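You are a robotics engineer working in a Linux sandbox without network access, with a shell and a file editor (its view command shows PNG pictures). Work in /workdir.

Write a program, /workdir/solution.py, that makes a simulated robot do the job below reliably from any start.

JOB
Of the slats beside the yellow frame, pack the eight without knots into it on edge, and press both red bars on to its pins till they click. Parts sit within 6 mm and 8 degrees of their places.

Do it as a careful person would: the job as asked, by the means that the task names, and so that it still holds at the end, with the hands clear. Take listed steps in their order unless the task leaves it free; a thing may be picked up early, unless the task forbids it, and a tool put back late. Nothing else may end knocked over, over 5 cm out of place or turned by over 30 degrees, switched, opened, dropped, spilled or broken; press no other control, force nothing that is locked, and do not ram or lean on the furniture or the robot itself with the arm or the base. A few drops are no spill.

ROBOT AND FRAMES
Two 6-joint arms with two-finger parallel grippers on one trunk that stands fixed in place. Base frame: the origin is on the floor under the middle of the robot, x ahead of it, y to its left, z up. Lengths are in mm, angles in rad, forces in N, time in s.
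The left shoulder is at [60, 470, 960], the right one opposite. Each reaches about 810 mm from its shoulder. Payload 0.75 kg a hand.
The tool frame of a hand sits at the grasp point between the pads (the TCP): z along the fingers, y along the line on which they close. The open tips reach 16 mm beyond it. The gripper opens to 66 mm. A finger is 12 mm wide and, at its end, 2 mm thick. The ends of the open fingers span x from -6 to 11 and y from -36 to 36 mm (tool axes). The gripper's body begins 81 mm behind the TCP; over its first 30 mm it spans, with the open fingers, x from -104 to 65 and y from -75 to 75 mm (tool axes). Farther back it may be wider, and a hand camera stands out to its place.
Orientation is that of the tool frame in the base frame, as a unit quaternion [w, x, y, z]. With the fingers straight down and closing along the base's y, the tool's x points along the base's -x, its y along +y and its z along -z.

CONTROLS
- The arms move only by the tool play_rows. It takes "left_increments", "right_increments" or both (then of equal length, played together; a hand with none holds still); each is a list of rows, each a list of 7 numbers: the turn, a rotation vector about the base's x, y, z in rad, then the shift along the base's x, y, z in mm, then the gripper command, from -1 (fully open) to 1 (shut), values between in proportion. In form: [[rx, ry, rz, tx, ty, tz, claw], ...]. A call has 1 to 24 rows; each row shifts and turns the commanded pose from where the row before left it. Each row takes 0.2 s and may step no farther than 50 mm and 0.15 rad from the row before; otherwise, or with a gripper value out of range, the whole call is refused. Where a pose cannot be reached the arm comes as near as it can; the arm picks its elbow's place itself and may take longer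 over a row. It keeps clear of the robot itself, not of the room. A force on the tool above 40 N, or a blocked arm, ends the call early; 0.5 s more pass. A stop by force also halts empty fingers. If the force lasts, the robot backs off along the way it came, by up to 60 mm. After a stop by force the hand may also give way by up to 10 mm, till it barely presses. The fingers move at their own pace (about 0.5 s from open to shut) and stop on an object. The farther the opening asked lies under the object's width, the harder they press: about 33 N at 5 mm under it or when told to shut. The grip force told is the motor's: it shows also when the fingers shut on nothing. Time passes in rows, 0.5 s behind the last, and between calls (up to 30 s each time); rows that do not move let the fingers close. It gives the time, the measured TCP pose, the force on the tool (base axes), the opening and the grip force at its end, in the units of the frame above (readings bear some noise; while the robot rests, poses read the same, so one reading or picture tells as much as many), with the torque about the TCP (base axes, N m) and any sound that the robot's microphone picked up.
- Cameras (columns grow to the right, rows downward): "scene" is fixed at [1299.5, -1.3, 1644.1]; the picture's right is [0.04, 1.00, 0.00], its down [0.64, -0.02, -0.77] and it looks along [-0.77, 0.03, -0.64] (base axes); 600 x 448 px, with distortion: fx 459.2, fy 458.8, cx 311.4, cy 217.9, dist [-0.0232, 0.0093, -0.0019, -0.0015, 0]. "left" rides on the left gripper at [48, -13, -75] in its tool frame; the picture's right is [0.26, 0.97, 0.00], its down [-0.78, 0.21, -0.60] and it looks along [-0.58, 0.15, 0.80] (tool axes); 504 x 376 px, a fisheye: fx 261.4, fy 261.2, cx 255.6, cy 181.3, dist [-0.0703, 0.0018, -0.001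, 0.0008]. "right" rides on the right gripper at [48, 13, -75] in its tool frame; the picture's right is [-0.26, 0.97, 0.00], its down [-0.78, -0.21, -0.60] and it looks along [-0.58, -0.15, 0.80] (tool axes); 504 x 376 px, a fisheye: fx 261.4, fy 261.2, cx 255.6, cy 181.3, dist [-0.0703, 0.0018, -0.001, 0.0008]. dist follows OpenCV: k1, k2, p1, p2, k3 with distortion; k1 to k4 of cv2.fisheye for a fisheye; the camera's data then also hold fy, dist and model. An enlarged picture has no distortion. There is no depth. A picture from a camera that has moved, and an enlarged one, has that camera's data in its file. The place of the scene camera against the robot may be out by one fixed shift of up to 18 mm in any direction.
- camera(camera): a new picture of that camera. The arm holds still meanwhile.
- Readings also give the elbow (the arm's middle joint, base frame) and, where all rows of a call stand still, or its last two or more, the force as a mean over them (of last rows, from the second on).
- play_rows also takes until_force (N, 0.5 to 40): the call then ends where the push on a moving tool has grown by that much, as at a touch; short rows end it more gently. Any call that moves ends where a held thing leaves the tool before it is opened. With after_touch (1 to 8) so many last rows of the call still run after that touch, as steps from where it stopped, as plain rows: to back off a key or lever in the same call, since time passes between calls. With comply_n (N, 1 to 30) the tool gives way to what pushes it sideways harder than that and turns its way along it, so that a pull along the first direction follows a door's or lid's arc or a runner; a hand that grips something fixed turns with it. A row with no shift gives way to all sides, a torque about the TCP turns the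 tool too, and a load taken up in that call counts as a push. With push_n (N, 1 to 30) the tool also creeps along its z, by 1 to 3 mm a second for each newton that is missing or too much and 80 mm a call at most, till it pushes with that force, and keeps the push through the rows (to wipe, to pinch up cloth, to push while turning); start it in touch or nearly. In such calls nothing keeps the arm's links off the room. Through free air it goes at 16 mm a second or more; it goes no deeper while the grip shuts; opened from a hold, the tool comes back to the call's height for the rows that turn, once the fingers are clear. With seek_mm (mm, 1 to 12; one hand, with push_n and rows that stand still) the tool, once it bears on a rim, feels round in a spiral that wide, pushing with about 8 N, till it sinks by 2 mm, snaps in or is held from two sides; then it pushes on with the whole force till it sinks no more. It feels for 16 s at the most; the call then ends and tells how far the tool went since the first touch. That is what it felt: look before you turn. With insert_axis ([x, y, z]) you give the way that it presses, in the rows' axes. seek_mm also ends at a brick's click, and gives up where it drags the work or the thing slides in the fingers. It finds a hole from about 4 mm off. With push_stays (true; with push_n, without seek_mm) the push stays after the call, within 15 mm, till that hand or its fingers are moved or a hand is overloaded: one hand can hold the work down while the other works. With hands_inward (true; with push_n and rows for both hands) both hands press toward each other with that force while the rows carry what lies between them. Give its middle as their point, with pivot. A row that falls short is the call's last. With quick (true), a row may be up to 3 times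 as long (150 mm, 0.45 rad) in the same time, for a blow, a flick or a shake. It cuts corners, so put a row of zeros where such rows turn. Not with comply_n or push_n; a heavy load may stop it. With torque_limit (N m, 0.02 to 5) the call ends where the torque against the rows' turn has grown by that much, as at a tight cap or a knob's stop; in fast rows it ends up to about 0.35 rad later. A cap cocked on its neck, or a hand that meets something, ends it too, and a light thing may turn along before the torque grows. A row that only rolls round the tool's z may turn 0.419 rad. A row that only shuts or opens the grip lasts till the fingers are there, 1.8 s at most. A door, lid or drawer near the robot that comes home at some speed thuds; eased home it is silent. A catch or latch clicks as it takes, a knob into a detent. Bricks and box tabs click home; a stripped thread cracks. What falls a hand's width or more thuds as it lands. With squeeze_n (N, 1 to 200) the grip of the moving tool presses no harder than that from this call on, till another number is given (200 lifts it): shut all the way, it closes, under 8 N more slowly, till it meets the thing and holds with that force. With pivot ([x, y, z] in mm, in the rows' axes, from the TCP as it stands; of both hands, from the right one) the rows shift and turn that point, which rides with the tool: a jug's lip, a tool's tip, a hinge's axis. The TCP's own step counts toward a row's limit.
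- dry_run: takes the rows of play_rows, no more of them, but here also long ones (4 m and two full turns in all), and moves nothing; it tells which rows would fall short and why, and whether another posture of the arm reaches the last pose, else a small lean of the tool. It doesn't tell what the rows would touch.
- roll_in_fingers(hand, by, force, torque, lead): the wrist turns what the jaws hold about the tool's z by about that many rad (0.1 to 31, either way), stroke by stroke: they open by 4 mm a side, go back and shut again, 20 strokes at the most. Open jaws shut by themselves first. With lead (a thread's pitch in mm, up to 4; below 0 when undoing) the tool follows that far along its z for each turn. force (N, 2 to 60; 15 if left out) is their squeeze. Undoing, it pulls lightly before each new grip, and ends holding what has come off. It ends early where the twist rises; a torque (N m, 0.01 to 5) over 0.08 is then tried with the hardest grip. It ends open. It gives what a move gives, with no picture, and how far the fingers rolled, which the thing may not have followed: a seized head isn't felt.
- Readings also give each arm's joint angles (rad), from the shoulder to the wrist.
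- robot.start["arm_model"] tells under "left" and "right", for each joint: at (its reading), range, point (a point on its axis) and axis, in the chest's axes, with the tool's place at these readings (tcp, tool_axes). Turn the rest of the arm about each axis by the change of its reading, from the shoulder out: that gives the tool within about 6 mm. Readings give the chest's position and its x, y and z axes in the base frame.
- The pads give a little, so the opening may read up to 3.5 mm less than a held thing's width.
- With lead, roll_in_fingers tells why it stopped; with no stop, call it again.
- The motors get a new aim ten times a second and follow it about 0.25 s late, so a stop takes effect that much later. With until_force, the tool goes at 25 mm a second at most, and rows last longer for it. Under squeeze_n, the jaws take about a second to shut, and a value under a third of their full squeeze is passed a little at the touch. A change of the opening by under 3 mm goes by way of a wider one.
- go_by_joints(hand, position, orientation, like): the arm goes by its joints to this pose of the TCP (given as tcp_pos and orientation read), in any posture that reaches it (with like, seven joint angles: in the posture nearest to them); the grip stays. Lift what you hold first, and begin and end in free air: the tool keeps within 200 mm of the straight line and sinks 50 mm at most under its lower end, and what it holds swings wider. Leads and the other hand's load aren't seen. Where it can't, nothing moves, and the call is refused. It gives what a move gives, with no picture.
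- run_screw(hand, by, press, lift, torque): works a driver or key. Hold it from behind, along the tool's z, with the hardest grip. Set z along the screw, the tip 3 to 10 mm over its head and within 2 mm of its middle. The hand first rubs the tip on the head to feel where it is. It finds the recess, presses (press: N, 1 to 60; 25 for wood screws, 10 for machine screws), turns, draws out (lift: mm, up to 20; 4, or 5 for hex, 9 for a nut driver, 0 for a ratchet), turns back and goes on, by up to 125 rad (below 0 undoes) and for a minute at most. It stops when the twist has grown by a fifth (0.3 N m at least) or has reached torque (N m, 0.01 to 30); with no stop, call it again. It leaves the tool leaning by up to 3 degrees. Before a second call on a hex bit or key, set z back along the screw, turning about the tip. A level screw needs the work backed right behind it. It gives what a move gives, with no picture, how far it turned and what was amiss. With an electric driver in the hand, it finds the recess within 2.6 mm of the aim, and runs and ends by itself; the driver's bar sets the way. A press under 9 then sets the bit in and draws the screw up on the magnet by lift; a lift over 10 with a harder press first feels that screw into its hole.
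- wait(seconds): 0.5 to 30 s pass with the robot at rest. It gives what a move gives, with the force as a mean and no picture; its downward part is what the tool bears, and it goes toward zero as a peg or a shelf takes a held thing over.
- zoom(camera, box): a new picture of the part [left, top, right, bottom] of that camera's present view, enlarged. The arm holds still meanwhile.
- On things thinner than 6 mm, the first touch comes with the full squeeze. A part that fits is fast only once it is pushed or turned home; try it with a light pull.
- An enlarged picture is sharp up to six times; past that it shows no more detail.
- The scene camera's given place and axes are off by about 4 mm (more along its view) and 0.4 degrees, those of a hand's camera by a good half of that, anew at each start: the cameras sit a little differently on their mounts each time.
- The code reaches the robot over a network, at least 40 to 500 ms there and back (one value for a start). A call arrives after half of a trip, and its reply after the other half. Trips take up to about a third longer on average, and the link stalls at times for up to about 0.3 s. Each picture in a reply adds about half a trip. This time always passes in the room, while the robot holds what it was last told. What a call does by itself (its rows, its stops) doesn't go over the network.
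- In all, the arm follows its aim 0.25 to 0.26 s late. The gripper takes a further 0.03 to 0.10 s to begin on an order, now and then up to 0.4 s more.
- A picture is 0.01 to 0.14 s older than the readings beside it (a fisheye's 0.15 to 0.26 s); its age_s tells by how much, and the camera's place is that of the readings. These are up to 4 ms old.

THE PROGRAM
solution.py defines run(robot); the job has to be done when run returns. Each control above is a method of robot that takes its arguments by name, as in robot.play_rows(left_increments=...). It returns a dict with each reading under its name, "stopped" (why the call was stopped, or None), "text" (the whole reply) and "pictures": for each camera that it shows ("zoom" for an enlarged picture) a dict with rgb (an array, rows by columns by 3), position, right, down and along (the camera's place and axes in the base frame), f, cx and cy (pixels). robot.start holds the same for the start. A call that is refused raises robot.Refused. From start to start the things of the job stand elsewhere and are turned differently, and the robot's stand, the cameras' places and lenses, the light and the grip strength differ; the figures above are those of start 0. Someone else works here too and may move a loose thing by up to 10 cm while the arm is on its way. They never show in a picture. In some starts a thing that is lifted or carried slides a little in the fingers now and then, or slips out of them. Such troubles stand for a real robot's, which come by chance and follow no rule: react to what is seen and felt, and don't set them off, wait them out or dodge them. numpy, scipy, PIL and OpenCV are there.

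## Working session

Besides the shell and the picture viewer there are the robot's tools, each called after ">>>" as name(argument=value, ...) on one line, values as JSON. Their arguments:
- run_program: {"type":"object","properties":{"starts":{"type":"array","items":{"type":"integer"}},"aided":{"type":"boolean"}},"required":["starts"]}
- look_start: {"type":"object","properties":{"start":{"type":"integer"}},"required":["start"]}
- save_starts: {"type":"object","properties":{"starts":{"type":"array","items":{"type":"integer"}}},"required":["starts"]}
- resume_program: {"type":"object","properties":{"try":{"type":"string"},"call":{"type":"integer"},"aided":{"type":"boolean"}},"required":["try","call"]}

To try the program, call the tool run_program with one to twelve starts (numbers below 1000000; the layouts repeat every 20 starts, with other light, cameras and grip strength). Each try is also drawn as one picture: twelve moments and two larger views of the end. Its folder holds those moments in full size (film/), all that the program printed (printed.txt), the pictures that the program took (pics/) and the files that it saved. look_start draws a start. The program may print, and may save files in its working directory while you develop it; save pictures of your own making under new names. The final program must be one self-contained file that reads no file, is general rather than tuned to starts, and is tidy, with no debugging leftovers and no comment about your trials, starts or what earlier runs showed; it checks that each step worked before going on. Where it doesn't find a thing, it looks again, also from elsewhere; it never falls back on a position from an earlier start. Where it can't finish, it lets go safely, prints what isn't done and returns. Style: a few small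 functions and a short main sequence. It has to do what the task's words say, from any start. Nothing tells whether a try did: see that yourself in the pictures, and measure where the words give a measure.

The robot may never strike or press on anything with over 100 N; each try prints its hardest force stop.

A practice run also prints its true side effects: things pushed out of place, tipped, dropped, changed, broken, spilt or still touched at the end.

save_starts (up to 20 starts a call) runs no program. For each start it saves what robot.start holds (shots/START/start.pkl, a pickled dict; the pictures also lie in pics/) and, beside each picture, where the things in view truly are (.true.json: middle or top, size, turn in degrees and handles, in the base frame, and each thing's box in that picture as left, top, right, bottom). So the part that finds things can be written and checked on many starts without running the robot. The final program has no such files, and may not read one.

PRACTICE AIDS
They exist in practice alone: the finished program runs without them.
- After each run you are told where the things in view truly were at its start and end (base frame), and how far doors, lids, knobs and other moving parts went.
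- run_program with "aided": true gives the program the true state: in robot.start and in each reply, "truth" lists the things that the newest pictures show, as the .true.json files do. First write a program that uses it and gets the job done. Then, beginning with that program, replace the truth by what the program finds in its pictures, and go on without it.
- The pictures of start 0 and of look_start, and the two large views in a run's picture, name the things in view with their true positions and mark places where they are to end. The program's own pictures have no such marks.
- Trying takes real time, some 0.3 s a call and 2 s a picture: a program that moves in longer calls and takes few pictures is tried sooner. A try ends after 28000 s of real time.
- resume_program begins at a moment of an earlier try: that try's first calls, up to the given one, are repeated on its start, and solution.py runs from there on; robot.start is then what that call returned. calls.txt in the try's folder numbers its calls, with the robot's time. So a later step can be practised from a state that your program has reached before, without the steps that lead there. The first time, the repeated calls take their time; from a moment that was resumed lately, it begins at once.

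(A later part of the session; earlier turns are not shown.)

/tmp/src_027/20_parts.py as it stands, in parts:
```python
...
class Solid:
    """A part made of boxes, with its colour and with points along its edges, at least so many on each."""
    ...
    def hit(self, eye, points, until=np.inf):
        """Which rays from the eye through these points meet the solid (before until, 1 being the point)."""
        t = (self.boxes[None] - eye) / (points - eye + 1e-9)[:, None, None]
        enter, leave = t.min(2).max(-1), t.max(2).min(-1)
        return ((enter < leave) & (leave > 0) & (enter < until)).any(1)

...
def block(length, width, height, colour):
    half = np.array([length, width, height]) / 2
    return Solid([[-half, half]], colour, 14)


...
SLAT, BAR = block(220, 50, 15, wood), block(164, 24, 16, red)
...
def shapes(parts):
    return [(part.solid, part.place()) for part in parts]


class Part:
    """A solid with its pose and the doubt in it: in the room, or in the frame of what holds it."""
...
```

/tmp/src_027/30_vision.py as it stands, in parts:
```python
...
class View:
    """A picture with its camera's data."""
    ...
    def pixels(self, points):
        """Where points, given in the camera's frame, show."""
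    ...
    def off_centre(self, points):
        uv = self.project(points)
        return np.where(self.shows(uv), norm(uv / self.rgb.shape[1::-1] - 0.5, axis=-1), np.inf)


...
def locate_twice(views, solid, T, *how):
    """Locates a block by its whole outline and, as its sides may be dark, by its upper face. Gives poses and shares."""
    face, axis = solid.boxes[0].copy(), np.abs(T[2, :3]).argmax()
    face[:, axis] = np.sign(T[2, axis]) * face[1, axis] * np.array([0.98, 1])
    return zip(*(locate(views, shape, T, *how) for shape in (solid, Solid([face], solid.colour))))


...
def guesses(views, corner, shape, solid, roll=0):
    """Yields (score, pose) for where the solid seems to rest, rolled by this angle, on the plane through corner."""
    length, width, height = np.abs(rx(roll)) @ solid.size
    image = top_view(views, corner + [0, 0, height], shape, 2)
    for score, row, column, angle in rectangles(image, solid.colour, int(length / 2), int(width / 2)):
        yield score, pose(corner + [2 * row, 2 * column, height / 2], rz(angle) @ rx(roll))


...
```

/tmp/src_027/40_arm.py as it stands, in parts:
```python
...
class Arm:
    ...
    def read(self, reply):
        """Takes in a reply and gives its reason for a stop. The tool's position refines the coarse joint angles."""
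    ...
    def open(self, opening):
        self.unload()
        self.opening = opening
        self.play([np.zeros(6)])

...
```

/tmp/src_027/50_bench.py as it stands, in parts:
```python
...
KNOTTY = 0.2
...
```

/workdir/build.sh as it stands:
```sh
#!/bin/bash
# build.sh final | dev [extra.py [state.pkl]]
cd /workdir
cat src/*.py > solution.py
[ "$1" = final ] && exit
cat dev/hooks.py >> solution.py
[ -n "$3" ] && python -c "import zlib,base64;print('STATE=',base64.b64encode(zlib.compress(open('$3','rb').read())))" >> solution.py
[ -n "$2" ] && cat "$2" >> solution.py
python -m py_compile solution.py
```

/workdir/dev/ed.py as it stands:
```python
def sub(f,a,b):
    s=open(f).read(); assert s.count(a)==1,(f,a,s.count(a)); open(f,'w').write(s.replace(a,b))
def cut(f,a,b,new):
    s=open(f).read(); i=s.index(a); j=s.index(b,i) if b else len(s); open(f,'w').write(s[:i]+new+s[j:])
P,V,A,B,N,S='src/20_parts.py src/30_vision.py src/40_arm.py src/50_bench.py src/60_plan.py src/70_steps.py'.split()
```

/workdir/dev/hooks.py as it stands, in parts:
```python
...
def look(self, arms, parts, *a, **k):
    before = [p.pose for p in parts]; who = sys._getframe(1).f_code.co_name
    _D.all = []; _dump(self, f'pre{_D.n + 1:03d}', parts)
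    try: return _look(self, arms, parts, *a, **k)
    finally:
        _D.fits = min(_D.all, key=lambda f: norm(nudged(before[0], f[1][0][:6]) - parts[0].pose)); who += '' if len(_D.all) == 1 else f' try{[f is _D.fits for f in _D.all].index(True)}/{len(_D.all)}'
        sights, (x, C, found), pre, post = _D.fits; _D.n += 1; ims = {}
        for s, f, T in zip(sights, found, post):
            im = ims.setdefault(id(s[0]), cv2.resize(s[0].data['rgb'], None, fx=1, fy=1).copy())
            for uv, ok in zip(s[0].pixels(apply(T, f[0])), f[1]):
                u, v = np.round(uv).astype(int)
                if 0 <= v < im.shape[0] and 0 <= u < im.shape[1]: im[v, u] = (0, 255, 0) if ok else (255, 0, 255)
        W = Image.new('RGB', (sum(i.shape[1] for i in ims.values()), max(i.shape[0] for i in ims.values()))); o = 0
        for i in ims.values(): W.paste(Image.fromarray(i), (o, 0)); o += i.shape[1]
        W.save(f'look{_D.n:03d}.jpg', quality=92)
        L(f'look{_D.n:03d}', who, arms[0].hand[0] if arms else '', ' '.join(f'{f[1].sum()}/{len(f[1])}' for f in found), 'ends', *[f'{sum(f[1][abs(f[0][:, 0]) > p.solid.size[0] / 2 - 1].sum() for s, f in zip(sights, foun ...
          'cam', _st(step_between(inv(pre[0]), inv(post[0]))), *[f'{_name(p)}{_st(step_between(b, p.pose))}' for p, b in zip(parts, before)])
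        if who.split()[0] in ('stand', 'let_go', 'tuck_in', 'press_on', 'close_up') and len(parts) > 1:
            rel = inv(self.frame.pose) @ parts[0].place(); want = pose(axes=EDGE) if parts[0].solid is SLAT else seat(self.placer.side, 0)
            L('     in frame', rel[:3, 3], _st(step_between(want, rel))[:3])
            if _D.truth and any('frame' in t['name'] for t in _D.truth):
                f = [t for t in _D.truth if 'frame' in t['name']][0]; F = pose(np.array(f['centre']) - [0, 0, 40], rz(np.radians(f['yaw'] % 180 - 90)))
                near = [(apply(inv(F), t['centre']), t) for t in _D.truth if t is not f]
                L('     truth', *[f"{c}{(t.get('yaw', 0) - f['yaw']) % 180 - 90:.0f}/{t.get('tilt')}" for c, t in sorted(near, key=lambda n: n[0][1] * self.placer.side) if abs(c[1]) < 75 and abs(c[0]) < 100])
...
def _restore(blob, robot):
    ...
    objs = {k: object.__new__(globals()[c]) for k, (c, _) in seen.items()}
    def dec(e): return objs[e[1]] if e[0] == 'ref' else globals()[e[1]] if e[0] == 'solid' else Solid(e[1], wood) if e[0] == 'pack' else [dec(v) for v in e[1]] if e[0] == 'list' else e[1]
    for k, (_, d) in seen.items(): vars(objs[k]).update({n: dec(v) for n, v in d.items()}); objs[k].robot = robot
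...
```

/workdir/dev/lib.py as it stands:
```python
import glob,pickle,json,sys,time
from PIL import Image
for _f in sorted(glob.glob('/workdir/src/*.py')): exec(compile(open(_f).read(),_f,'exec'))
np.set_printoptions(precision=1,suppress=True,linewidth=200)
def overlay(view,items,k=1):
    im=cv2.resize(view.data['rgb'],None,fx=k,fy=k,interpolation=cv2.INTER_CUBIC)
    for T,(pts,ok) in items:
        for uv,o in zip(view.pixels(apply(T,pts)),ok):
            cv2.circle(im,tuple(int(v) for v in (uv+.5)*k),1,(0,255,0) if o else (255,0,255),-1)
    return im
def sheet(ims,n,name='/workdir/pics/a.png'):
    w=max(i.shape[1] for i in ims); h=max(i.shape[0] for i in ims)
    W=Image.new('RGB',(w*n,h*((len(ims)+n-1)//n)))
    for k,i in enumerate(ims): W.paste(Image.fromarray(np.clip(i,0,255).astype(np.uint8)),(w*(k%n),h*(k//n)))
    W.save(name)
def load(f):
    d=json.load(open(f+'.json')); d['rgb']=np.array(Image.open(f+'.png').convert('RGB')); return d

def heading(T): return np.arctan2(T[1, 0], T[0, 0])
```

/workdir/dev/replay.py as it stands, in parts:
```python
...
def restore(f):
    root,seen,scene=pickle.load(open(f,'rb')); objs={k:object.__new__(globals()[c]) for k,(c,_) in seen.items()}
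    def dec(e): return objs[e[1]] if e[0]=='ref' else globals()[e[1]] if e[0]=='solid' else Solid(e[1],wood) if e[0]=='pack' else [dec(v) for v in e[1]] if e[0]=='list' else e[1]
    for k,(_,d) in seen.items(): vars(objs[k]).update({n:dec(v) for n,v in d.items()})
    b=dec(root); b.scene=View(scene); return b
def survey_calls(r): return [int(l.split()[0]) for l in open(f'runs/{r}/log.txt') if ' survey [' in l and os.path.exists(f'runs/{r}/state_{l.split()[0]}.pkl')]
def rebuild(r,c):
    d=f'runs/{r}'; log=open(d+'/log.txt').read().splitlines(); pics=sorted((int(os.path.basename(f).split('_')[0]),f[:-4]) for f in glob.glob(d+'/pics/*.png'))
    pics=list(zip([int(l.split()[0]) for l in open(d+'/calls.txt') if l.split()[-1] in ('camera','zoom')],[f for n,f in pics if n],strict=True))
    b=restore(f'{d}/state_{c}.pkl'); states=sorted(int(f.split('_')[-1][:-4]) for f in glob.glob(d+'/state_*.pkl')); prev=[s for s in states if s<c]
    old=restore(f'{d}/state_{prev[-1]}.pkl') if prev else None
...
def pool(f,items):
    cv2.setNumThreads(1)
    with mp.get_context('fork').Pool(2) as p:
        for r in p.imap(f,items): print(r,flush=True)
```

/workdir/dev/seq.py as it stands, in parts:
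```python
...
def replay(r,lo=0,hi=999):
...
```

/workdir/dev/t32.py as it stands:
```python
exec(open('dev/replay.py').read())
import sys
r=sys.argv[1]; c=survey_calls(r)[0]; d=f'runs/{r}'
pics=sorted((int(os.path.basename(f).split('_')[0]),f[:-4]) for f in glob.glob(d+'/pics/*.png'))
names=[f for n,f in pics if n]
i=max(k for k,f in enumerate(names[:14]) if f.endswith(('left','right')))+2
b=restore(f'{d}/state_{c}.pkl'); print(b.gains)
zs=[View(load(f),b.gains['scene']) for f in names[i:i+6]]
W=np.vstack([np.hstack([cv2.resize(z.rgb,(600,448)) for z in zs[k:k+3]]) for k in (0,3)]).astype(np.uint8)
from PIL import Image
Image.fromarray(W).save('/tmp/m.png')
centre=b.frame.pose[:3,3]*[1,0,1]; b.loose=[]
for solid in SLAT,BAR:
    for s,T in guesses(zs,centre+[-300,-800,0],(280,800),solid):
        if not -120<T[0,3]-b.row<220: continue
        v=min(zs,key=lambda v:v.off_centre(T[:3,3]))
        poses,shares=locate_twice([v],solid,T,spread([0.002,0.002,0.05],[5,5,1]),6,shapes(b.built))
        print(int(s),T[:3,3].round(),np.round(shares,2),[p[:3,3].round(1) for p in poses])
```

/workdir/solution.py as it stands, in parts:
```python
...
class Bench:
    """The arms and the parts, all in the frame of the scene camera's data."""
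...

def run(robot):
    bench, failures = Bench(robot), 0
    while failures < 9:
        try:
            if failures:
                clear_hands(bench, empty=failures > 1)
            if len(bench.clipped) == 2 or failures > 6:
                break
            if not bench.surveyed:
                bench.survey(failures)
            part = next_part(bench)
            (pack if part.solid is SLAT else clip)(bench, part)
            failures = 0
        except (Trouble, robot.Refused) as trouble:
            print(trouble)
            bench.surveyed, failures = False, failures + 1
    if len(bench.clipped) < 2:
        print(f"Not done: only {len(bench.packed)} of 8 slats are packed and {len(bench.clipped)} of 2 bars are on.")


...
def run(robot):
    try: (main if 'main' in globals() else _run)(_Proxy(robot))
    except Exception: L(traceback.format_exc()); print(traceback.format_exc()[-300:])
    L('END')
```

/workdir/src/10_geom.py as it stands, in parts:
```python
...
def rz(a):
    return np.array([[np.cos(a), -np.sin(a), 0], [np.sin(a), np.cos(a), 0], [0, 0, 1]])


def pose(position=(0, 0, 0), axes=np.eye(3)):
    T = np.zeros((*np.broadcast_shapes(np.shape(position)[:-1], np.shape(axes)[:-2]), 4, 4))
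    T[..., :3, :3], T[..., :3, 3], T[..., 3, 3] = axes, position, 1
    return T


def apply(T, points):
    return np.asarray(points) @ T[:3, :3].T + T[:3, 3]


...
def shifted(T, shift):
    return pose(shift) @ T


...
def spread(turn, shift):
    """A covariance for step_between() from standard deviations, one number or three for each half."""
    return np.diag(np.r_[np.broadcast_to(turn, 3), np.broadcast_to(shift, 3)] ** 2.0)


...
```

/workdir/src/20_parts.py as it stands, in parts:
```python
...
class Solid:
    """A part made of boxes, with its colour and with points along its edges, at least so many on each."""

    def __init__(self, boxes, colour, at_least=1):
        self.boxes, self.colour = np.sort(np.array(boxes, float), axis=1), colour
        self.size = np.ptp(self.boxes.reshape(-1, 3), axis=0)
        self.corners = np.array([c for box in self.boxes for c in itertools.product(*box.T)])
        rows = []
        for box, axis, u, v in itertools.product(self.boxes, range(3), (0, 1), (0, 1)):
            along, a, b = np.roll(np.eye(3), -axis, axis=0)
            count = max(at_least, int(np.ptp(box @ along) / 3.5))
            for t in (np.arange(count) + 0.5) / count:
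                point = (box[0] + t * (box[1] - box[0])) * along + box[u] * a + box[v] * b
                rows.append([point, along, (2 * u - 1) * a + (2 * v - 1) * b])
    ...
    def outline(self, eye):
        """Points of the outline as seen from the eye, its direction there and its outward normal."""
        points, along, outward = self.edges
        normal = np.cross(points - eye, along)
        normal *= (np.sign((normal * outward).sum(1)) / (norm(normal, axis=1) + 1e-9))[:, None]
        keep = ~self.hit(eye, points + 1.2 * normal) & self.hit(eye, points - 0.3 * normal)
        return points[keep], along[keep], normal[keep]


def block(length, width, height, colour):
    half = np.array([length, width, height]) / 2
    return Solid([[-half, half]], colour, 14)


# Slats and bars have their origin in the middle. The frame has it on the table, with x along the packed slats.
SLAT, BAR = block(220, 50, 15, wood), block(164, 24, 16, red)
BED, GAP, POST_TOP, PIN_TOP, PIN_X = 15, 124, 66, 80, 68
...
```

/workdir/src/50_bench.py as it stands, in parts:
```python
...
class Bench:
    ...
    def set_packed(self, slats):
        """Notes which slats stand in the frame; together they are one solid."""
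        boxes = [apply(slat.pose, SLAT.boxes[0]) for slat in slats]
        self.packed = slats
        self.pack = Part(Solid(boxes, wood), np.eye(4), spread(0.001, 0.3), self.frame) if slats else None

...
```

View /tmp/m.png

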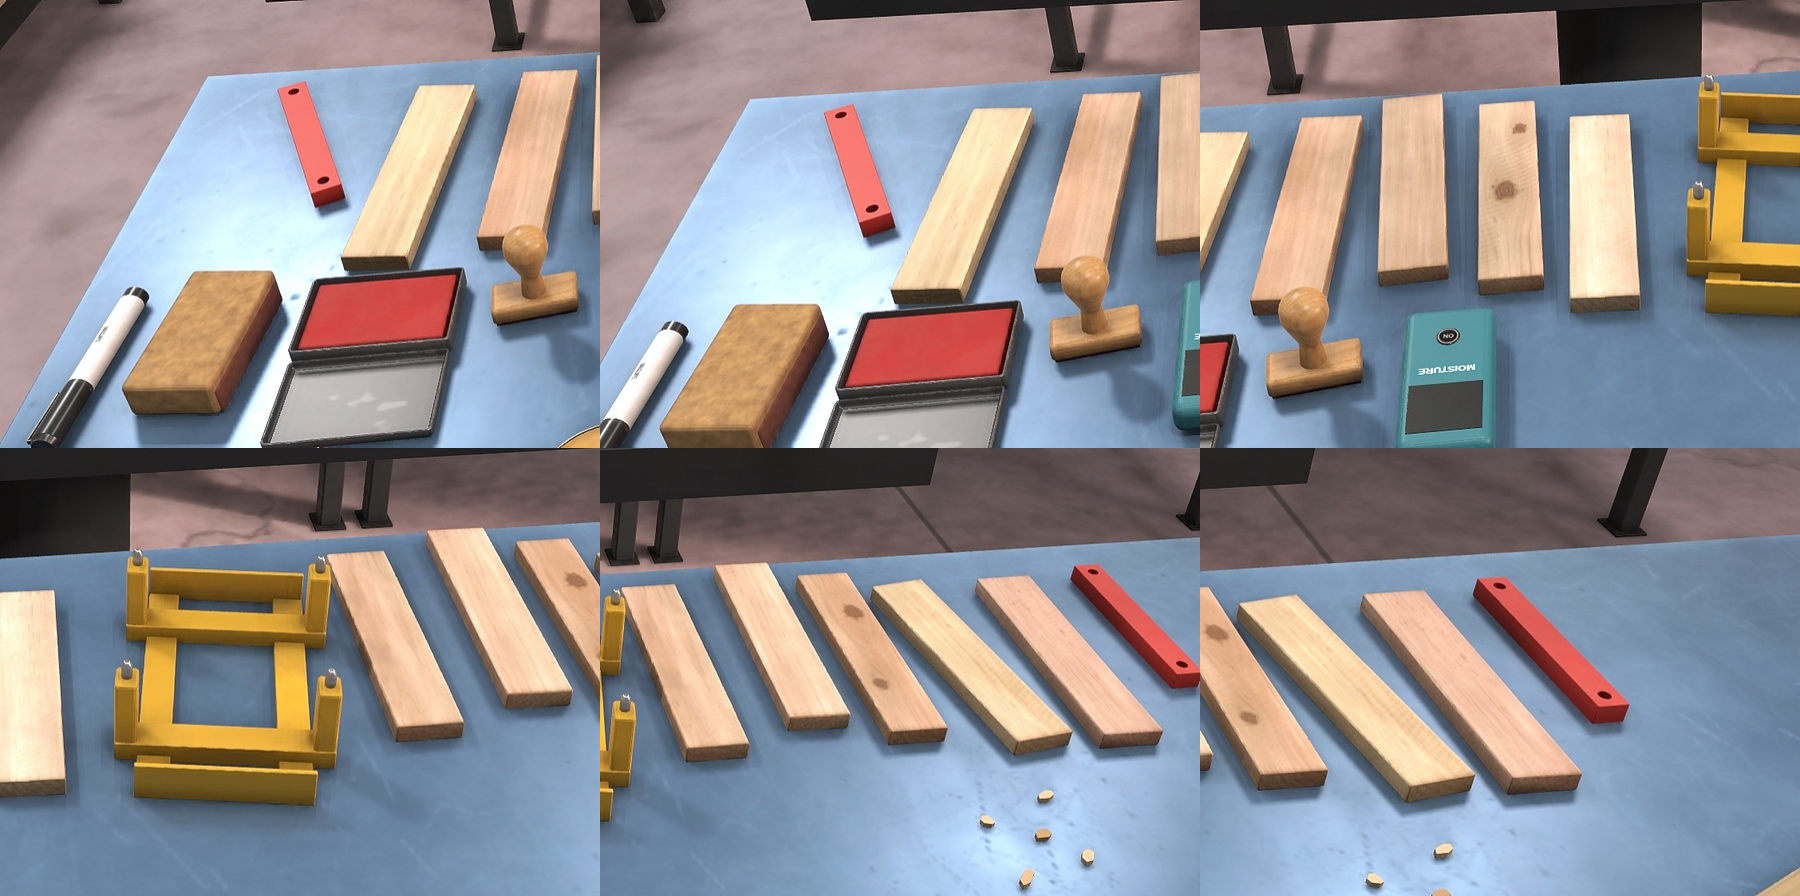

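```bash
cd /workdir; cat > dev/t33.py <<'E'
exec(open('dev/replay.py').read())
import sys
def first_survey(r):
    c=survey_calls(r)[0]; d=f'runs/{r}'
    pics=sorted((int(os.path.basename(f).split('_')[0]),f[:-4]) for f in glob.glob(d+'/pics/*.png'))
    names=[f for n,f in pics if n]
    i=next(k for k in range(len(names)) if all(f.endswith('zoom') for f in names[k:k+7]))+1
    b=restore(f'{d}/state_{c}.pkl')
    if not hasattr(b,'gains'): b.gains={'scene':1}
    return b,[View(load(f),b.gains['scene']) for f in names[i:i+6]]
def one(r):
    try: b,zs=first_survey(r)
    except Exception as e: return f'{r} {e!r}'
    out=[]
    for p in sorted(b.loose,key=lambda p:p.pose[1,3]):
        if p.knots>KNOTTY: continue
        T=pose([*p.pose[:2,3],b.table+p.solid.size[2]/2],rz(heading(p.pose))); v=min(zs,key=lambda v:v.off_centre(T[:3,3]))
        _,s1=locate_twice([v],p.solid,T,spread([0.002,0.002,0.05],[5,5,1]),6,shapes(b.built))
        ps,s2=locate_twice([v],p.solid,T,spread([0.002,0.002,0.05],[8,8,6]),6,shapes(b.built))
        out.append((T[1,3]-b.frame.pose[1,3],ps[0][2,3]-T[2,3],ps[1][2,3]-T[2,3],np.mean(s1),np.mean(s2),p.solid is BAR))
    o=np.array(out); s=o[o[:,5]==0]; k=[np.polyfit(s[:,0]/500,s[:,j],1) for j in (1,2)]
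    res=[np.std(s[:,j]-np.polyval(k[j-1],s[:,0]/500)) for j in (1,2)]
    return f"{r[-9:]} solid {k[0][0]:5.1f} {k[0][1]:5.1f} ±{res[0]:.1f} face {k[1][0]:5.1f} {k[1][1]:5.1f} ±{res[1]:.1f} frame tilt {500*b.frame.pose[2,1]:5.1f} minshare {o[:,3].min():.2f} -> {o[:,4].min():.2f} bars {o[o[:,5]==1][:,1:3].round(1).tolist()}"
if __name__=='__main__': pool(one,[d[5:] for a in sys.argv[1:] for d in sorted(glob.glob(f'runs/{a}*'))])
E
time python dev/t33.py 026 027 025
```

```text
_start135 solid   1.7  -3.3 ±0.4 face   1.2  -1.9 ±0.5 frame tilt   2.1 minshare 0.96 -> 0.96 bars [[-2.3, -0.4], [0.3, 1.3]]
_start139 solid  -1.1  -3.8 ±0.6 face  -1.3  -3.1 ±0.7 frame tilt  -1.2 minshare 0.95 -> 0.95 bars [[-0.7, 0.6], [-1.2, 0.3]]
_start151 solid   0.1  -2.7 ±0.7 face  -1.6  -1.4 ±1.0 frame tilt   0.7 minshare 0.95 -> 0.96 bars [[2.2, 2.1], [-1.6, 0.0]]
_start200 solid  -0.8  -3.0 ±1.5 face  -0.2  -1.4 ±0.7 frame tilt   1.3 minshare 0.90 -> 0.89 bars [[-2.2, -0.7], [-1.7, -0.6]]
_start202 solid   0.9  -4.8 ±0.4 face   0.3  -2.2 ±1.1 frame tilt   0.9 minshare 0.93 -> 0.97 bars [[-3.1, -0.6], [-2.4, -0.5]]
_start203 solid  -0.9  -0.9 ±0.5 face  -0.1   1.7 ±0.8 frame tilt   1.9 minshare 0.86 -> 0.87 bars [[-0.1, 1.5], [0.3, 1.3]]
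_start204 solid  -0.5  -3.7 ±1.1 face  -0.9  -1.0 ±0.5 frame tilt  -1.1 minshare 0.95 -> 0.96 bars [[-1.1, -0.1], [-0.8, -0.7]]
_start209 solid   2.4  -2.0 ±0.8 face   1.8   0.3 ±0.7 frame tilt   0.8 minshare 0.97 -> 0.97 bars [[-1.9, 0.0], [0.6, 4.8]]
_start212 solid  -0.2  -3.3 ±1.0 face   1.0  -1.7 ±0.7 frame tilt   2.0 minshare 0.98 -> 0.97 bars [[-1.5, -0.1], [-1.1, 0.3]]
_start214 solid   3.7  -3.5 ±0.2 face   2.6  -1.8 ±0.4 frame tilt   4.5 minshare 0.92 -> 0.93 bars [[-1.4, -0.3], [0.9, 1.0]]
_start217 solid  -2.4  -3.3 ±0.6 face  -2.7  -0.7 ±0.4 frame tilt  -1.2 minshare 0.95 -> 0.98 bars [[1.4, 2.8], [-3.5, -0.7]]
_start218 solid  -3.0  -1.3 ±1.5 face  -3.1   1.6 ±0.7 frame tilt  -1.5 minshare 0.98 -> 0.98 bars [[1.5, 1.7], [-2.5, 1.0]]
_start201 solid   0.3  -4.1 ±0.3 face  -0.4  -2.5 ±0.6 frame tilt  -0.2 minshare 0.86 -> 0.86 bars [[-2.2, -0.1], [-1.1, 0.4]]
_start205 solid  -0.8  -1.3 ±0.3 face  -1.1   1.0 ±0.5 frame tilt  -1.6 minshare 0.93 -> 0.91 bars [[1.6, 3.4], [-1.3, -0.6]]
_start206 solid  -3.7  -3.6 ±1.9 face  -5.3  -2.2 ±1.2 frame tilt  -4.7 minshare 0.73 -> 0.73 bars [[3.6, 2.9], [-4.3, -1.8]]
_start207 solid  -1.6  -3.0 ±1.0 face   0.2  -1.9 ±1.2 frame tilt   1.8 minshare 0.91 -> 0.93 bars [[-3.0, -0.8], [-2.0, -0.4]]
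_start208 solid   2.9  -2.1 ±0.7 face   2.6  -0.5 ±0.5 frame tilt   3.1 minshare 0.93 -> 0.97 bars [[-2.7, -0.5], [4.2, 4.6]]
_start210 solid   1.0  -1.9 ±0.7 face  -0.6  -0.5 ±1.1 frame tilt  -2.2 minshare 0.97 -> 0.97 bars [[-0.1, 0.1], [-1.6, 1.8]]
_start211 solid  -0.5  -1.1 ±0.7 face  -0.0   1.2 ±0.4 frame tilt   1.0 minshare 0.97 -> 0.98 bars [[-1.3, 1.0], [-0.6, 0.4]]
_start213 solid   2.7  -1.8 ±0.7 face   2.1   0.4 ±0.8 frame tilt   1.0 minshare 0.93 -> 0.94 bars [[-1.9, 0.5], [1.0, 3.1]]
_start214 solid   3.7  -3.5 ±0.2 face   2.6  -1.8 ±0.4 frame tilt   4.5 minshare 0.93 -> 0.93 bars [[-1.4, -0.3], [0.9, 1.0]]
_start215 solid  -2.0  -3.0 ±0.3 face  -3.3  -1.6 ±0.8 frame tilt  -3.6 minshare 0.95 -> 0.96 bars [[0.7, -0.1], [-3.2, -2.5]]
_start216 solid  -3.0  -4.1 ±1.8 face  -1.5  -3.2 ±0.7 frame tilt   0.2 minshare 0.89 -> 0.93 bars [[-0.8, 0.7], [-3.9, -1.4]]
_start219 solid  -3.6  -2.6 ±1.3 face  -2.4  -1.9 ±0.7 frame tilt  -2.1 minshare 0.86 -> 0.91 bars [[-0.6, 0.9], [-3.2, -1.3]]
_start106 solid  -1.8  -2.4 ±0.6 face  -3.0  -1.2 ±0.6 frame tilt  -0.8 minshare 0.92 -> 0.89 bars [[1.4, 5.3], [-1.1, 0.1]]
_start108 solid  -2.5  -4.0 ±0.5 face  -2.4  -2.0 ±0.8 frame tilt  -2.6 minshare 0.82 -> 0.87 bars [[-0.4, 1.3], [-4.0, -1.7]]
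_start121 solid   1.6  -2.4 ±0.9 face   3.2   0.8 ±1.1 frame tilt   5.1 minshare 0.89 -> 0.90 bars [[-2.9, -1.6], [0.2, 1.1]]
_start125 solid  -0.6  -1.7 ±1.5 face   0.6   0.9 ±0.4 frame tilt   2.3 minshare 0.85 -> 0.85 bars [[-4.0, 0.0], [0.1, 1.4]]
_start127 solid  -0.1  -2.9 ±0.6 face   0.0  -1.1 ±0.5 frame tilt  -0.1 minshare 0.91 -> 0.92 bars [[0.3, 0.9], [-1.7, 0.8]]
_start135 solid   1.7  -3.3 ±0.4 face   1.2  -1.9 ±0.5 frame tilt   2.2 minshare 0.96 -> 0.96 bars [[-2.3, -0.4], [0.2, 1.2]]
_start136 solid   1.3  -2.0 ±0.4 face   1.5  -0.6 ±0.6 frame tilt   1.6 minshare 0.92 -> 0.93 bars [[-1.8, -1.0], [2.6, 3.4]]
_start139 solid  -1.1  -3.8 ±0.6 face  -1.3  -3.1 ±0.7 frame tilt  -1.2 minshare 0.95 -> 0.95 bars [[-0.8, 0.5], [-1.2, 0.3]]
_start151 solid   0.1  -2.7 ±0.7 face  -1.6  -1.4 ±1.0 frame tilt   0.7 minshare 0.95 -> 0.96 bars [[2.2, 2.1], [-1.7, -0.1]]
_start170 solid  -2.1  -4.1 ±0.8 face  -1.4   0.3 ±0.8 frame tilt  -3.9 minshare 0.84 -> 0.91 bars [[0.4, 1.9], [-3.0, 2.0]]
_start173 solid  -0.8  -4.3 ±0.7 face  -0.5  -2.7 ±1.0 frame tilt   0.7 minshare 0.88 -> 0.89 bars [[-1.4, 0.2], [-1.7, 0.5]]
5_start62 solid  -2.3  -3.0 ±1.4 face  -1.1  -1.6 ±1.3 frame tilt  -0.0 minshare 0.91 -> 0.90 bars [[-1.1, 0.1], [-1.4, 0.3]]
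real	0m55.604s
user	1m45.626s
sys	0m0.963s
```

```bash
cd /workdir; cat > dev/t34.py <<'E'
__name__='m'; exec(open('dev/t33.py').read())
from PIL import Image
_f=fit; got=[]
def fit(s,*a): r=_f(s,*a); got.append((s,r)); return r
b,zs=first_survey('027_start206'); T=pose([546,556,b.table+7.5],rz(0)); v=min(zs,key=lambda v:v.off_centre(T[:3,3]))
centre=b.frame.pose[:3,3]*[1,0,1]
T=[T for s,T in guesses(zs,centre+[-300,-800,0],(280,800),SLAT) if abs(T[1,3]-556)<9][0]
ims=[]
for sd in [5,5,1],[6,6,3]:
    got.clear(); print(list(locate_twice([v],SLAT,T,spread([0.002,0.002,0.05],sd),6,shapes(b.built)))[1])
    for (s,),(x,C,((pts,ok),)) in got:
        uv=v.pixels(apply(s[2](x),pts)); lo=(uv.min(0)-10).astype(int); hi=(uv.max(0)+10).astype(int)
        im=cv2.resize(v.rgb[lo[1]:hi[1],lo[0]:hi[0]].astype(np.uint8),None,fx=3,fy=3,interpolation=cv2.INTER_CUBIC)
        for p,o in zip((uv-lo+.5)*3-.5,ok): cv2.circle(im,tuple(np.round(p).astype(int).tolist()),1,(0,255,0) if o else (255,0,255),-1)
        ims.append(cv2.resize(im,(700,560)))
Image.fromarray(np.vstack([np.hstack(ims[:2]),np.hstack(ims[2:])])).save('/tmp/m.png')
E
python dev/t34.py
```

```text
(np.float64(0.5815217391304348), np.float64(0.8469750889679716))
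(np.float64(0.6195652173913043), np.float64(0.8683274021352313))
```

View /tmp/m.png

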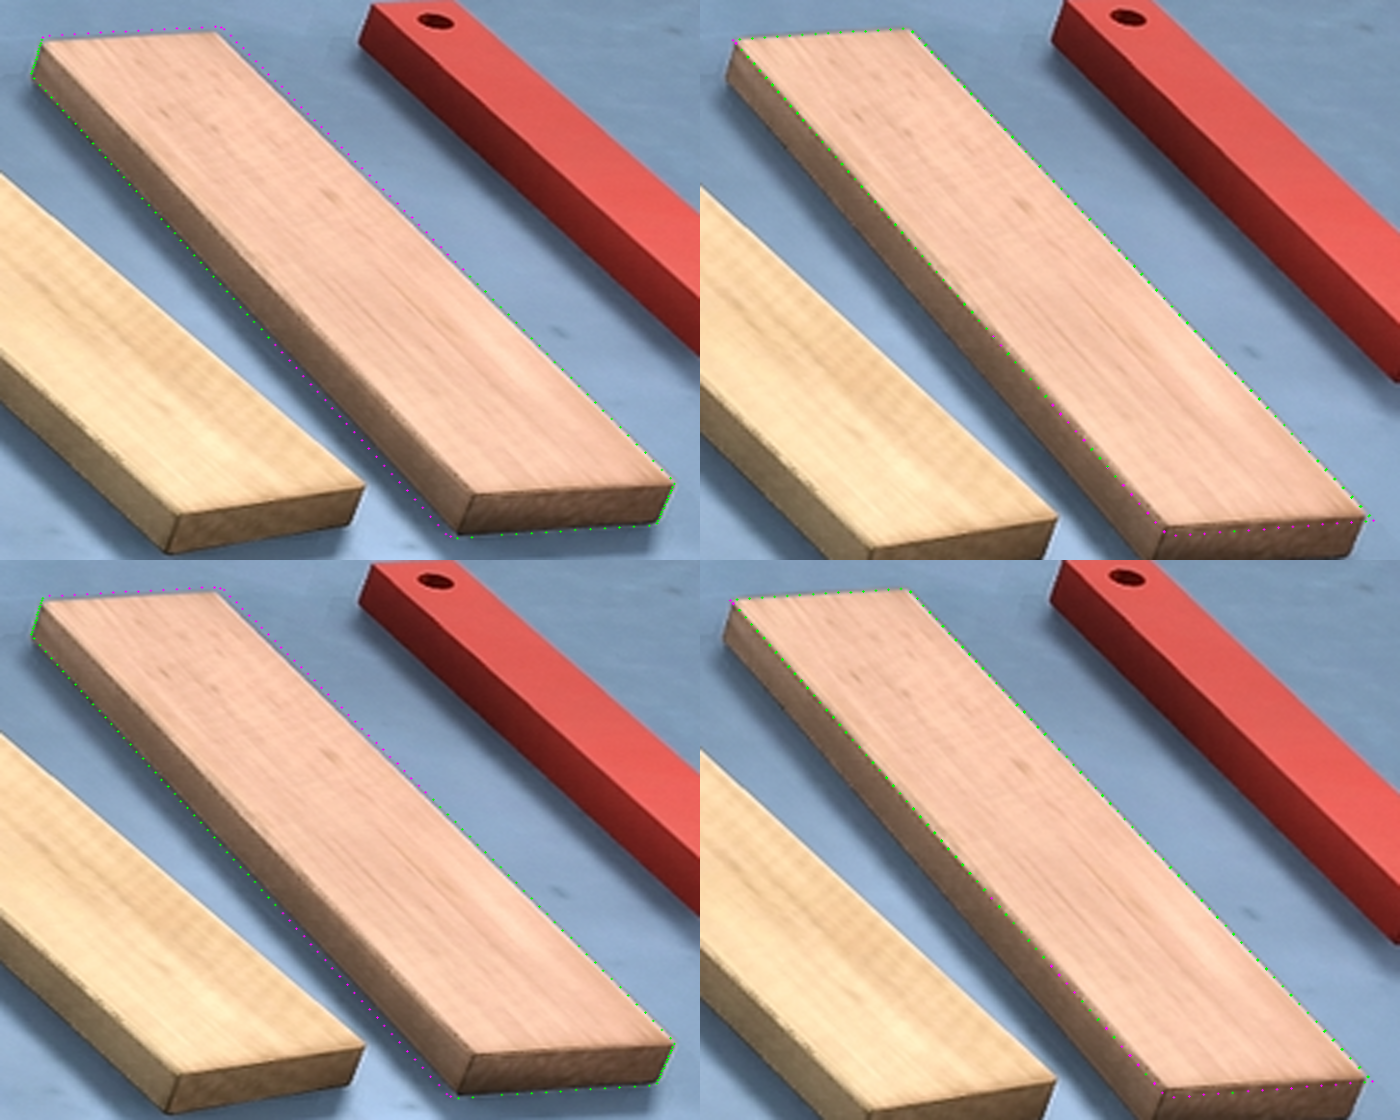

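```bash
cd /workdir; cat > dev/t35.py <<'E'
_n=__name__; __name__='m'; exec(open('dev/t33.py').read())
_o=Solid.outline; R=0
def outline(self,eye):
    points, along, outward = self.edges
    normal = np.cross(points - eye, along)
    normal *= (np.sign((normal * outward).sum(1)) / (norm(normal, axis=1) + 1e-9))[:, None]
    keep = ~self.hit(eye, points + 1.2 * normal) & self.hit(eye, points - 0.3 * normal)
    r=R*(self.colour is wood)*np.minimum(1,self.size.min()/2)
    return (points-r*(outward-normal))[keep], along[keep], normal[keep]
Solid.outline=outline
def one(r):
    global R
    b,zs=first_survey(r); rows=[]; centre=b.frame.pose[:3,3]*[1,0,1]
    G=[T for s,T in guesses(zs,centre+[-300,-800,0],(280,800),SLAT) if s>15]
    for p in b.loose:
        if p.knots>KNOTTY or p.solid is BAR: continue
        T=min(G,key=lambda T:norm(T[:2,3]-p.pose[:2,3])); v=min(zs,key=lambda v:v.off_centre(T[:3,3])); row=[]
        ray=T[:3,3]-v.pose[:3,3]; dz=b.frame.pose[2,1]*(T[1,3]-b.frame.pose[1,3]); T2=shifted(T,ray/ray[2]*dz)
        for R in 0,1,1.6:
            _,s1=locate_twice([v],SLAT,T,spread([0.002,0.002,0.05],[5,5,1]),6,shapes(b.built))
            _,s2=locate_twice([v],SLAT,T2,spread([0.002,0.002,0.05],[5,5,1]),6,shapes(b.built))
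            ps,s3=locate_twice([v],SLAT,T2,spread([0.002,0.002,0.05],[8,8,6]),6,shapes(b.built))
            row.append([np.mean(s1),np.mean(s2),np.mean(s3),ps[0][2,3]-T2[2,3],ps[1][2,3]-T2[2,3]])
        rows.append(row)
    return np.array(rows)
cv2.setNumThreads(1)
with mp.get_context('fork').Pool(2) as p: A=np.concatenate(p.map(one,[d[5:] for a in ('025','026','027') for d in sorted(glob.glob(f'runs/{a}*'))]))
np.set_printoptions(precision=3,suppress=True)
print(A.shape); print('mean\n',A.mean(0)); print('sd\n',A.std(0)); print('min\n',A.min(0)); print('p3\n',np.percentile(A,3,axis=0))
E
time python dev/t35.py
```

```text
Traceback (most recent call last):
  File "/workdir/dev/t35.py", line 27, in <module>
    with mp.get_context('fork').Pool(2) as p: A=np.concatenate(p.map(one,[d[5:] for a in ('025','026','027') for d in sorted(glob.glob(f'runs/{a}*'))]))
                                                               ~~~~~^^^^^^^^^^^^^^^^^^^^^^^^^^^^^^^^^^^^^^^^^^^^^^^^^^^^^^^^^^^^^^^^^^^^^^^^^^^^^^^^^^^
_pickle.PicklingError: Can't pickle <function one at 0x7f937b485120>: import of module 'm' failed

real	0m0.994s
user	0m1.101s
sys	0m0.109s
```

```bash
cd /workdir; sed -i "s/^_o=Solid.outline; R=0/__name__=_n; _o=Solid.outline; R=0/" dev/t35.py; time python dev/t35.py
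```

```text
(287, 3, 5)
mean
 [[ 0.968  0.971  0.976 -2.831 -0.933]
 [ 0.98   0.981  0.981 -0.379 -0.951]
 [ 0.981  0.982  0.982  1.263 -0.965]]
sd
 [[0.035 0.031 0.028 1.746 1.822]
 [0.029 0.028 0.032 1.606 1.845]
 [0.031 0.03  0.032 1.721 1.866]]
min
 [[ 0.803  0.811  0.81  -7.77  -5.472]
 [ 0.801  0.814  0.806 -6.42  -5.612]
 [ 0.798  0.812  0.809 -6.303 -5.669]]
p3
 [[ 0.869  0.875  0.906 -5.469 -3.939]
 [ 0.888  0.898  0.875 -2.966 -4.061]
 [ 0.873  0.888  0.875 -1.693 -4.097]]
real	6m40.392s
user	11m46.017s
sys	0m4.005s
```

```bash
cd /workdir; diff -r src /tmp/src_027 && echo same; python dev/seq.py 027_start206 027_start213 > /tmp/seq_old.txt; python - <<'E'
exec(open('dev/ed.py').read())
sub(P, '''    """A part made of boxes, with its colour and with points along its edges, at least so many on each."""

    def __init__(self, boxes, colour, at_least=1):
        self.boxes, self.colour = np.sort(np.array(boxes, float), axis=1), colour
''', '''    """A part made of boxes, with its colour, the radius of its edges and points along them, at least so many each."""

    def __init__(self, boxes, colour, radius=0, at_least=1):
        self.boxes, self.colour, self.radius = np.sort(np.array(boxes, float), axis=1), colour, radius
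''')
sub(P, "        return points[keep], along[keep], normal[keep]\n", "        return (points + self.radius * (normal - outward))[keep], along[keep], normal[keep]\n")
sub(P, '''def block(length, width, height, colour):
    half = np.array([length, width, height]) / 2
    return Solid([[-half, half]], colour, 14)
''', '''def block(length, width, height, colour, radius=0):
    half = np.array([length, width, height]) / 2
    return Solid([[-half, half]], colour, radius, at_least=14)
''')
sub(P, "block(220, 50, 15, wood)", "block(220, 50, 15, wood, radius=1)")
sub(V, "solid.size[0] / 2 - 1]", "solid.size[0] / 2 - 1.5]")
sub(B, "Part(Solid(boxes, wood), np.eye(4)", "Part(Solid(boxes, wood, SLAT.radius), np.eye(4)")
for f in 'dev/replay.py','dev/hooks.py':
    s=open(f).read().replace("Solid(e[1],wood)","Solid(e[1],wood,SLAT.radius)").replace("Solid(e[1], wood)","Solid(e[1], wood, SLAT.radius)").replace("size[0] / 2 - 1]","size[0] / 2 - 1.5]").replace("size[0] / 2 - 1)","size[0] / 2 - 1.5)"); open(f,'w').write(s)
E
python dev/t32.py 027_start206 | cut -c1-60 | head -12
```

```text
same
{'scene': array([1. , 1. , 1.1]), 'right': array([1., 1., 1.
41 [ 488. -202.  813.] [1. 1.] [array([ 486.7, -202.6,  813.
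41 [546. 556. 813.] [0.9 0.8] [array([542.8, 556.6, 812.5]),
37 [540. 470. 813.] [1. 1.] [array([538.5, 471. , 812.4]), a
37 [516. 230. 813.] [1. 1.] [array([515.2, 230.5, 812.5]), a
36 [ 506. -126.  813.] [0.7 0.6] [array([ 506.1, -128.2,  81
36 [494. 324. 813.] [1. 1.] [array([491.2, 323.3, 812.5]), a
35 [ 508. -278.  813.] [0.9 1. ] [array([ 507.1, -279.7,  81
35 [518. 392. 813.] [0.6 0.7] [array([517.3, 392.9, 812.7]),
34 [ 518. -374.  813.] [0.9 1. ] [array([ 517.3, -376.1,  81
33 [536. -54. 813.] [1. 1.] [array([535. , -54.9, 813.1]), a
7 [ 570. -652.  813.] [0.1 0. ] [array([ 570.1, -651.7,  812
```

```bash
cd /workdir; python dev/seq.py 027_start206 027_start213 > /tmp/seq_new.txt; cat > dev/cmpseq.py <<'E'
import re,sys,numpy as np,collections
for f in sys.argv[1:]:
    D=collections.defaultdict(list); bad=[]
    for l in open(f):
        w=l.split()
        if 'TROUBLE' in l: bad.append(w[0][-3:]+':'+w[1]); continue
        c=np.array(re.findall(r'(\d+)/(\d+)',l),float); cam=np.array(re.findall(r'-?\d+\.\d*',l.split('cam')[1].split(']')[0]),float)
        D[w[2]].append([*c[0],*c[-1],np.linalg.norm(cam[3:]),int(w[5][4:])])
    print(f,bad)
    for k,v in D.items():
        v=np.array(v); print(f'  {k:16s} n={len(v):3d} hand {v[:,0].sum()/v[:,1].sum():.3f} scene {v[:,2].sum()/v[:,3].sum():.3f} shift {np.median(v[:,4]):.2f} {v[:,4].mean():.2f} fits {v[:,5].mean():.2f}')
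E
python dev/cmpseq.py /tmp/seq_old.txt /tmp/seq_new.txt
```

```text
/tmp/seq_old.txt ['206:9', '213:8']
  calibrate        n= 12 hand 0.921 scene 0.910 shift 3.71 5.66 fits 1.00
  pick             n= 66 hand 0.910 scene 0.786 shift 0.91 1.87 fits 1.67
  draw_frame_near  n=  4 hand 0.936 scene 0.910 shift 3.40 3.43 fits 1.00
  hand_over        n= 52 hand 0.910 scene 0.894 shift 2.05 3.04 fits 1.35
  stand            n= 42 hand 0.960 scene 0.953 shift 0.75 1.29 fits 1.00
  let_go           n= 16 hand 0.963 scene 0.972 shift 1.27 1.50 fits 1.00
  close_up         n= 14 hand 0.967 scene 0.974 shift 1.93 2.05 fits 1.29
  tuck_in          n= 11 hand 0.956 scene 0.935 shift 0.55 0.81 fits 1.18
  press_on         n=  8 hand 0.910 scene 0.958 shift 1.44 2.71 fits 1.00
/tmp/seq_new.txt ['213:8']
  calibrate        n= 12 hand 0.921 scene 0.910 shift 3.71 5.66 fits 1.00
  pick             n= 67 hand 0.933 scene 0.899 shift 1.06 1.94 fits 1.43
  draw_frame_near  n=  4 hand 0.936 scene 0.910 shift 3.58 3.52 fits 1.00
  hand_over        n= 52 hand 0.911 scene 0.923 shift 1.89 2.83 fits 1.27
  stand            n= 42 hand 0.965 scene 0.956 shift 0.86 1.40 fits 1.00
  let_go           n= 16 hand 0.966 scene 0.958 shift 1.51 1.63 fits 1.00
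  close_up         n= 14 hand 0.997 scene 0.978 shift 1.21 1.38 fits 1.00
  tuck_in          n= 11 hand 0.941 scene 0.970 shift 0.71 0.97 fits 1.00
  press_on         n=  8 hand 0.910 scene 0.957 shift 1.33 2.86 fits 1.00
```

```bash
cd /workdir; cat dev/inject.py; python - <<'E'
exec(open('dev/ed.py').read())
s=open('src/10_geom.py').read()
open('src/10_geom.py','w').write('''"""Packs the eight slats without knots into the yellow frame, on edge, and clips both red bars on to its pins.

One arm picks a part up and hands it to the other, which so gets it the right way round and places it. Before each fine
move the outlines of the parts are fitted to the pictures; that corrects both their poses and the arms' readings.
"""
'''+s)
sub(S, '''def run(robot):
    bench, failures = Bench(robot), 0
''', '''def run(robot):
    """Adds one part after the other. After a failure it clears the hands, finds the parts anew and tries again."""
    bench, failures = Bench(robot), 0
''')
sub(S, "            print(trouble)\n", '            print(f"A step failed: {trouble}.")\n')
E
./build.sh final; awk 'length>120{print FILENAME": "FNR": "length}' src/*.py; grep -n "#" solution.py; sed -n 1,16p solution.py
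```

```text
# ---- experiment: let go of parts on purpose
class _X: rng = None; n = 0
_play = Arm.play
def play(self, rows, **k):
    f = sys._getframe(1); names = []
    while f: names.append(f.f_code.co_name); f = f.f_back
    if _X.rng is None: _X.rng = np.random.default_rng(int(self.robot.start['pictures']['scene']['rgb'].sum()))
    if self.load and 'travel' in names and not {'park', 'lay_down'} & set(names) and _X.n < 6 and _X.rng.random() < CHANCE:
        cut = max(1, int(len(rows) * _X.rng.uniform(0.05, 1))); _X.n += 1
        _play(self, rows[:cut]); self.opening = min(66, self.width + 7)
        L('DROP', _name(self.load), cut, len(rows), self.load.place()[:3, 3], [n for n in names if n in ('hand_over', 'stand', 'tuck_in', 'clip')]); _play(self, rows[cut:cut + 3] + [np.zeros(6)])
        self.opening = 0; _play(self, [np.zeros(6)] * 2); self.aim = None
        return 'it left the tool'
    return _play(self, rows, **k)
Arm.play = play
CHANCE = 0.16
16:# ---------------------------------------------------------------- poses (4 x 4 matrices, mm and rad)
62:# ---------------------------------------------------------------- the parts
118:# Slats and bars have their origin in the middle. The frame has it on the table, with x along the packed slats.
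187:# ---------------------------------------------------------------- pictures
344:# ---------------------------------------------------------------- top views
448:# ---------------------------------------------------------------- an arm
672:# ---------------------------------------------------------------- what is where
895:# ---------------------------------------------------------------- choosing grips and poses
1039:# ---------------------------------------------------------------- the steps
"""Packs the eight slats without knots into the yellow frame, on edge, and clips both red bars on to its pins.

One arm picks a part up and hands it to the other, which so gets it the right way round and places it. Before each fine
move the outlines of the parts are fitted to the pictures; that corrects both their poses and the arms' readings.
"""
import functools
import itertools

import cv2
import numpy as np
from numpy.linalg import inv, norm
from scipy.linalg import block_diag
from scipy.spatial.transform import Rotation


# ---------------------------------------------------------------- poses (4 x 4 matrices, mm and rad)
```

```bash
cd /workdir && ls && ./build.sh final && wc -l solution.py && python -c "import ast;ast.parse(open('solution.py').read())" && diff -r src /tmp/src_027 | head -120
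```

```text
__pycache__
build.sh
dev
fitframe.py
mont.py
pics
runs
shots
solution.py
src
start0
1343 solution.py
diff -r src/10_geom.py /tmp/src_027/10_geom.py
1,5d0
< """Packs the eight slats without knots into the yellow frame, on edge, and clips both red bars on to its pins.
< 
< One arm picks a part up and hands it to the other, which so gets it the right way round and places it. Before each fine
< move the outlines of the parts are fitted to the pictures; that corrects both their poses and the arms' readings.
< """
diff -r src/20_parts.py /tmp/src_027/20_parts.py
18c18
<     """A part made of boxes, with its colour, the radius of its edges and points along them, at least so many each."""
---
>     """A part made of boxes, with its colour and with points along its edges, at least so many on each."""
20,21c20,21
<     def __init__(self, boxes, colour, radius=0, at_least=1):
<         self.boxes, self.colour, self.radius = np.sort(np.array(boxes, float), axis=1), colour, radius
---
>     def __init__(self, boxes, colour, at_least=1):
>         self.boxes, self.colour = np.sort(np.array(boxes, float), axis=1), colour
50c50
<         return (points + self.radius * (normal - outward))[keep], along[keep], normal[keep]
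---
>         return points[keep], along[keep], normal[keep]
53c53
< def block(length, width, height, colour, radius=0):
---
> def block(length, width, height, colour):
55c55
<     return Solid([[-half, half]], colour, radius, at_least=14)
---
>     return Solid([[-half, half]], colour, 14)
59c59
< SLAT, BAR = block(220, 50, 15, wood, radius=1), block(164, 24, 16, red)
---
> SLAT, BAR = block(220, 50, 15, wood), block(164, 24, 16, red)
diff -r src/30_vision.py /tmp/src_027/30_vision.py
125c125
<     return np.concatenate([on_edge[np.abs(points[:, 0]) > solid.size[0] / 2 - 1.5] for points, on_edge in found])
---
>     return np.concatenate([on_edge[np.abs(points[:, 0]) > solid.size[0] / 2 - 1] for points, on_edge in found])
diff -r src/50_bench.py /tmp/src_027/50_bench.py
85c85
<         self.pack = Part(Solid(boxes, wood, SLAT.radius), np.eye(4), spread(0.001, 0.3), self.frame) if slats else None
---
>         self.pack = Part(Solid(boxes, wood), np.eye(4), spread(0.001, 0.3), self.frame) if slats else None
diff -r src/70_steps.py /tmp/src_027/70_steps.py
290d289
<     """Adds one part after the other. After a failure it clears the hands, finds the parts anew and tries again."""
304c303
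<             print(f"A step failed: {trouble}.")
---
>             print(trouble)
```

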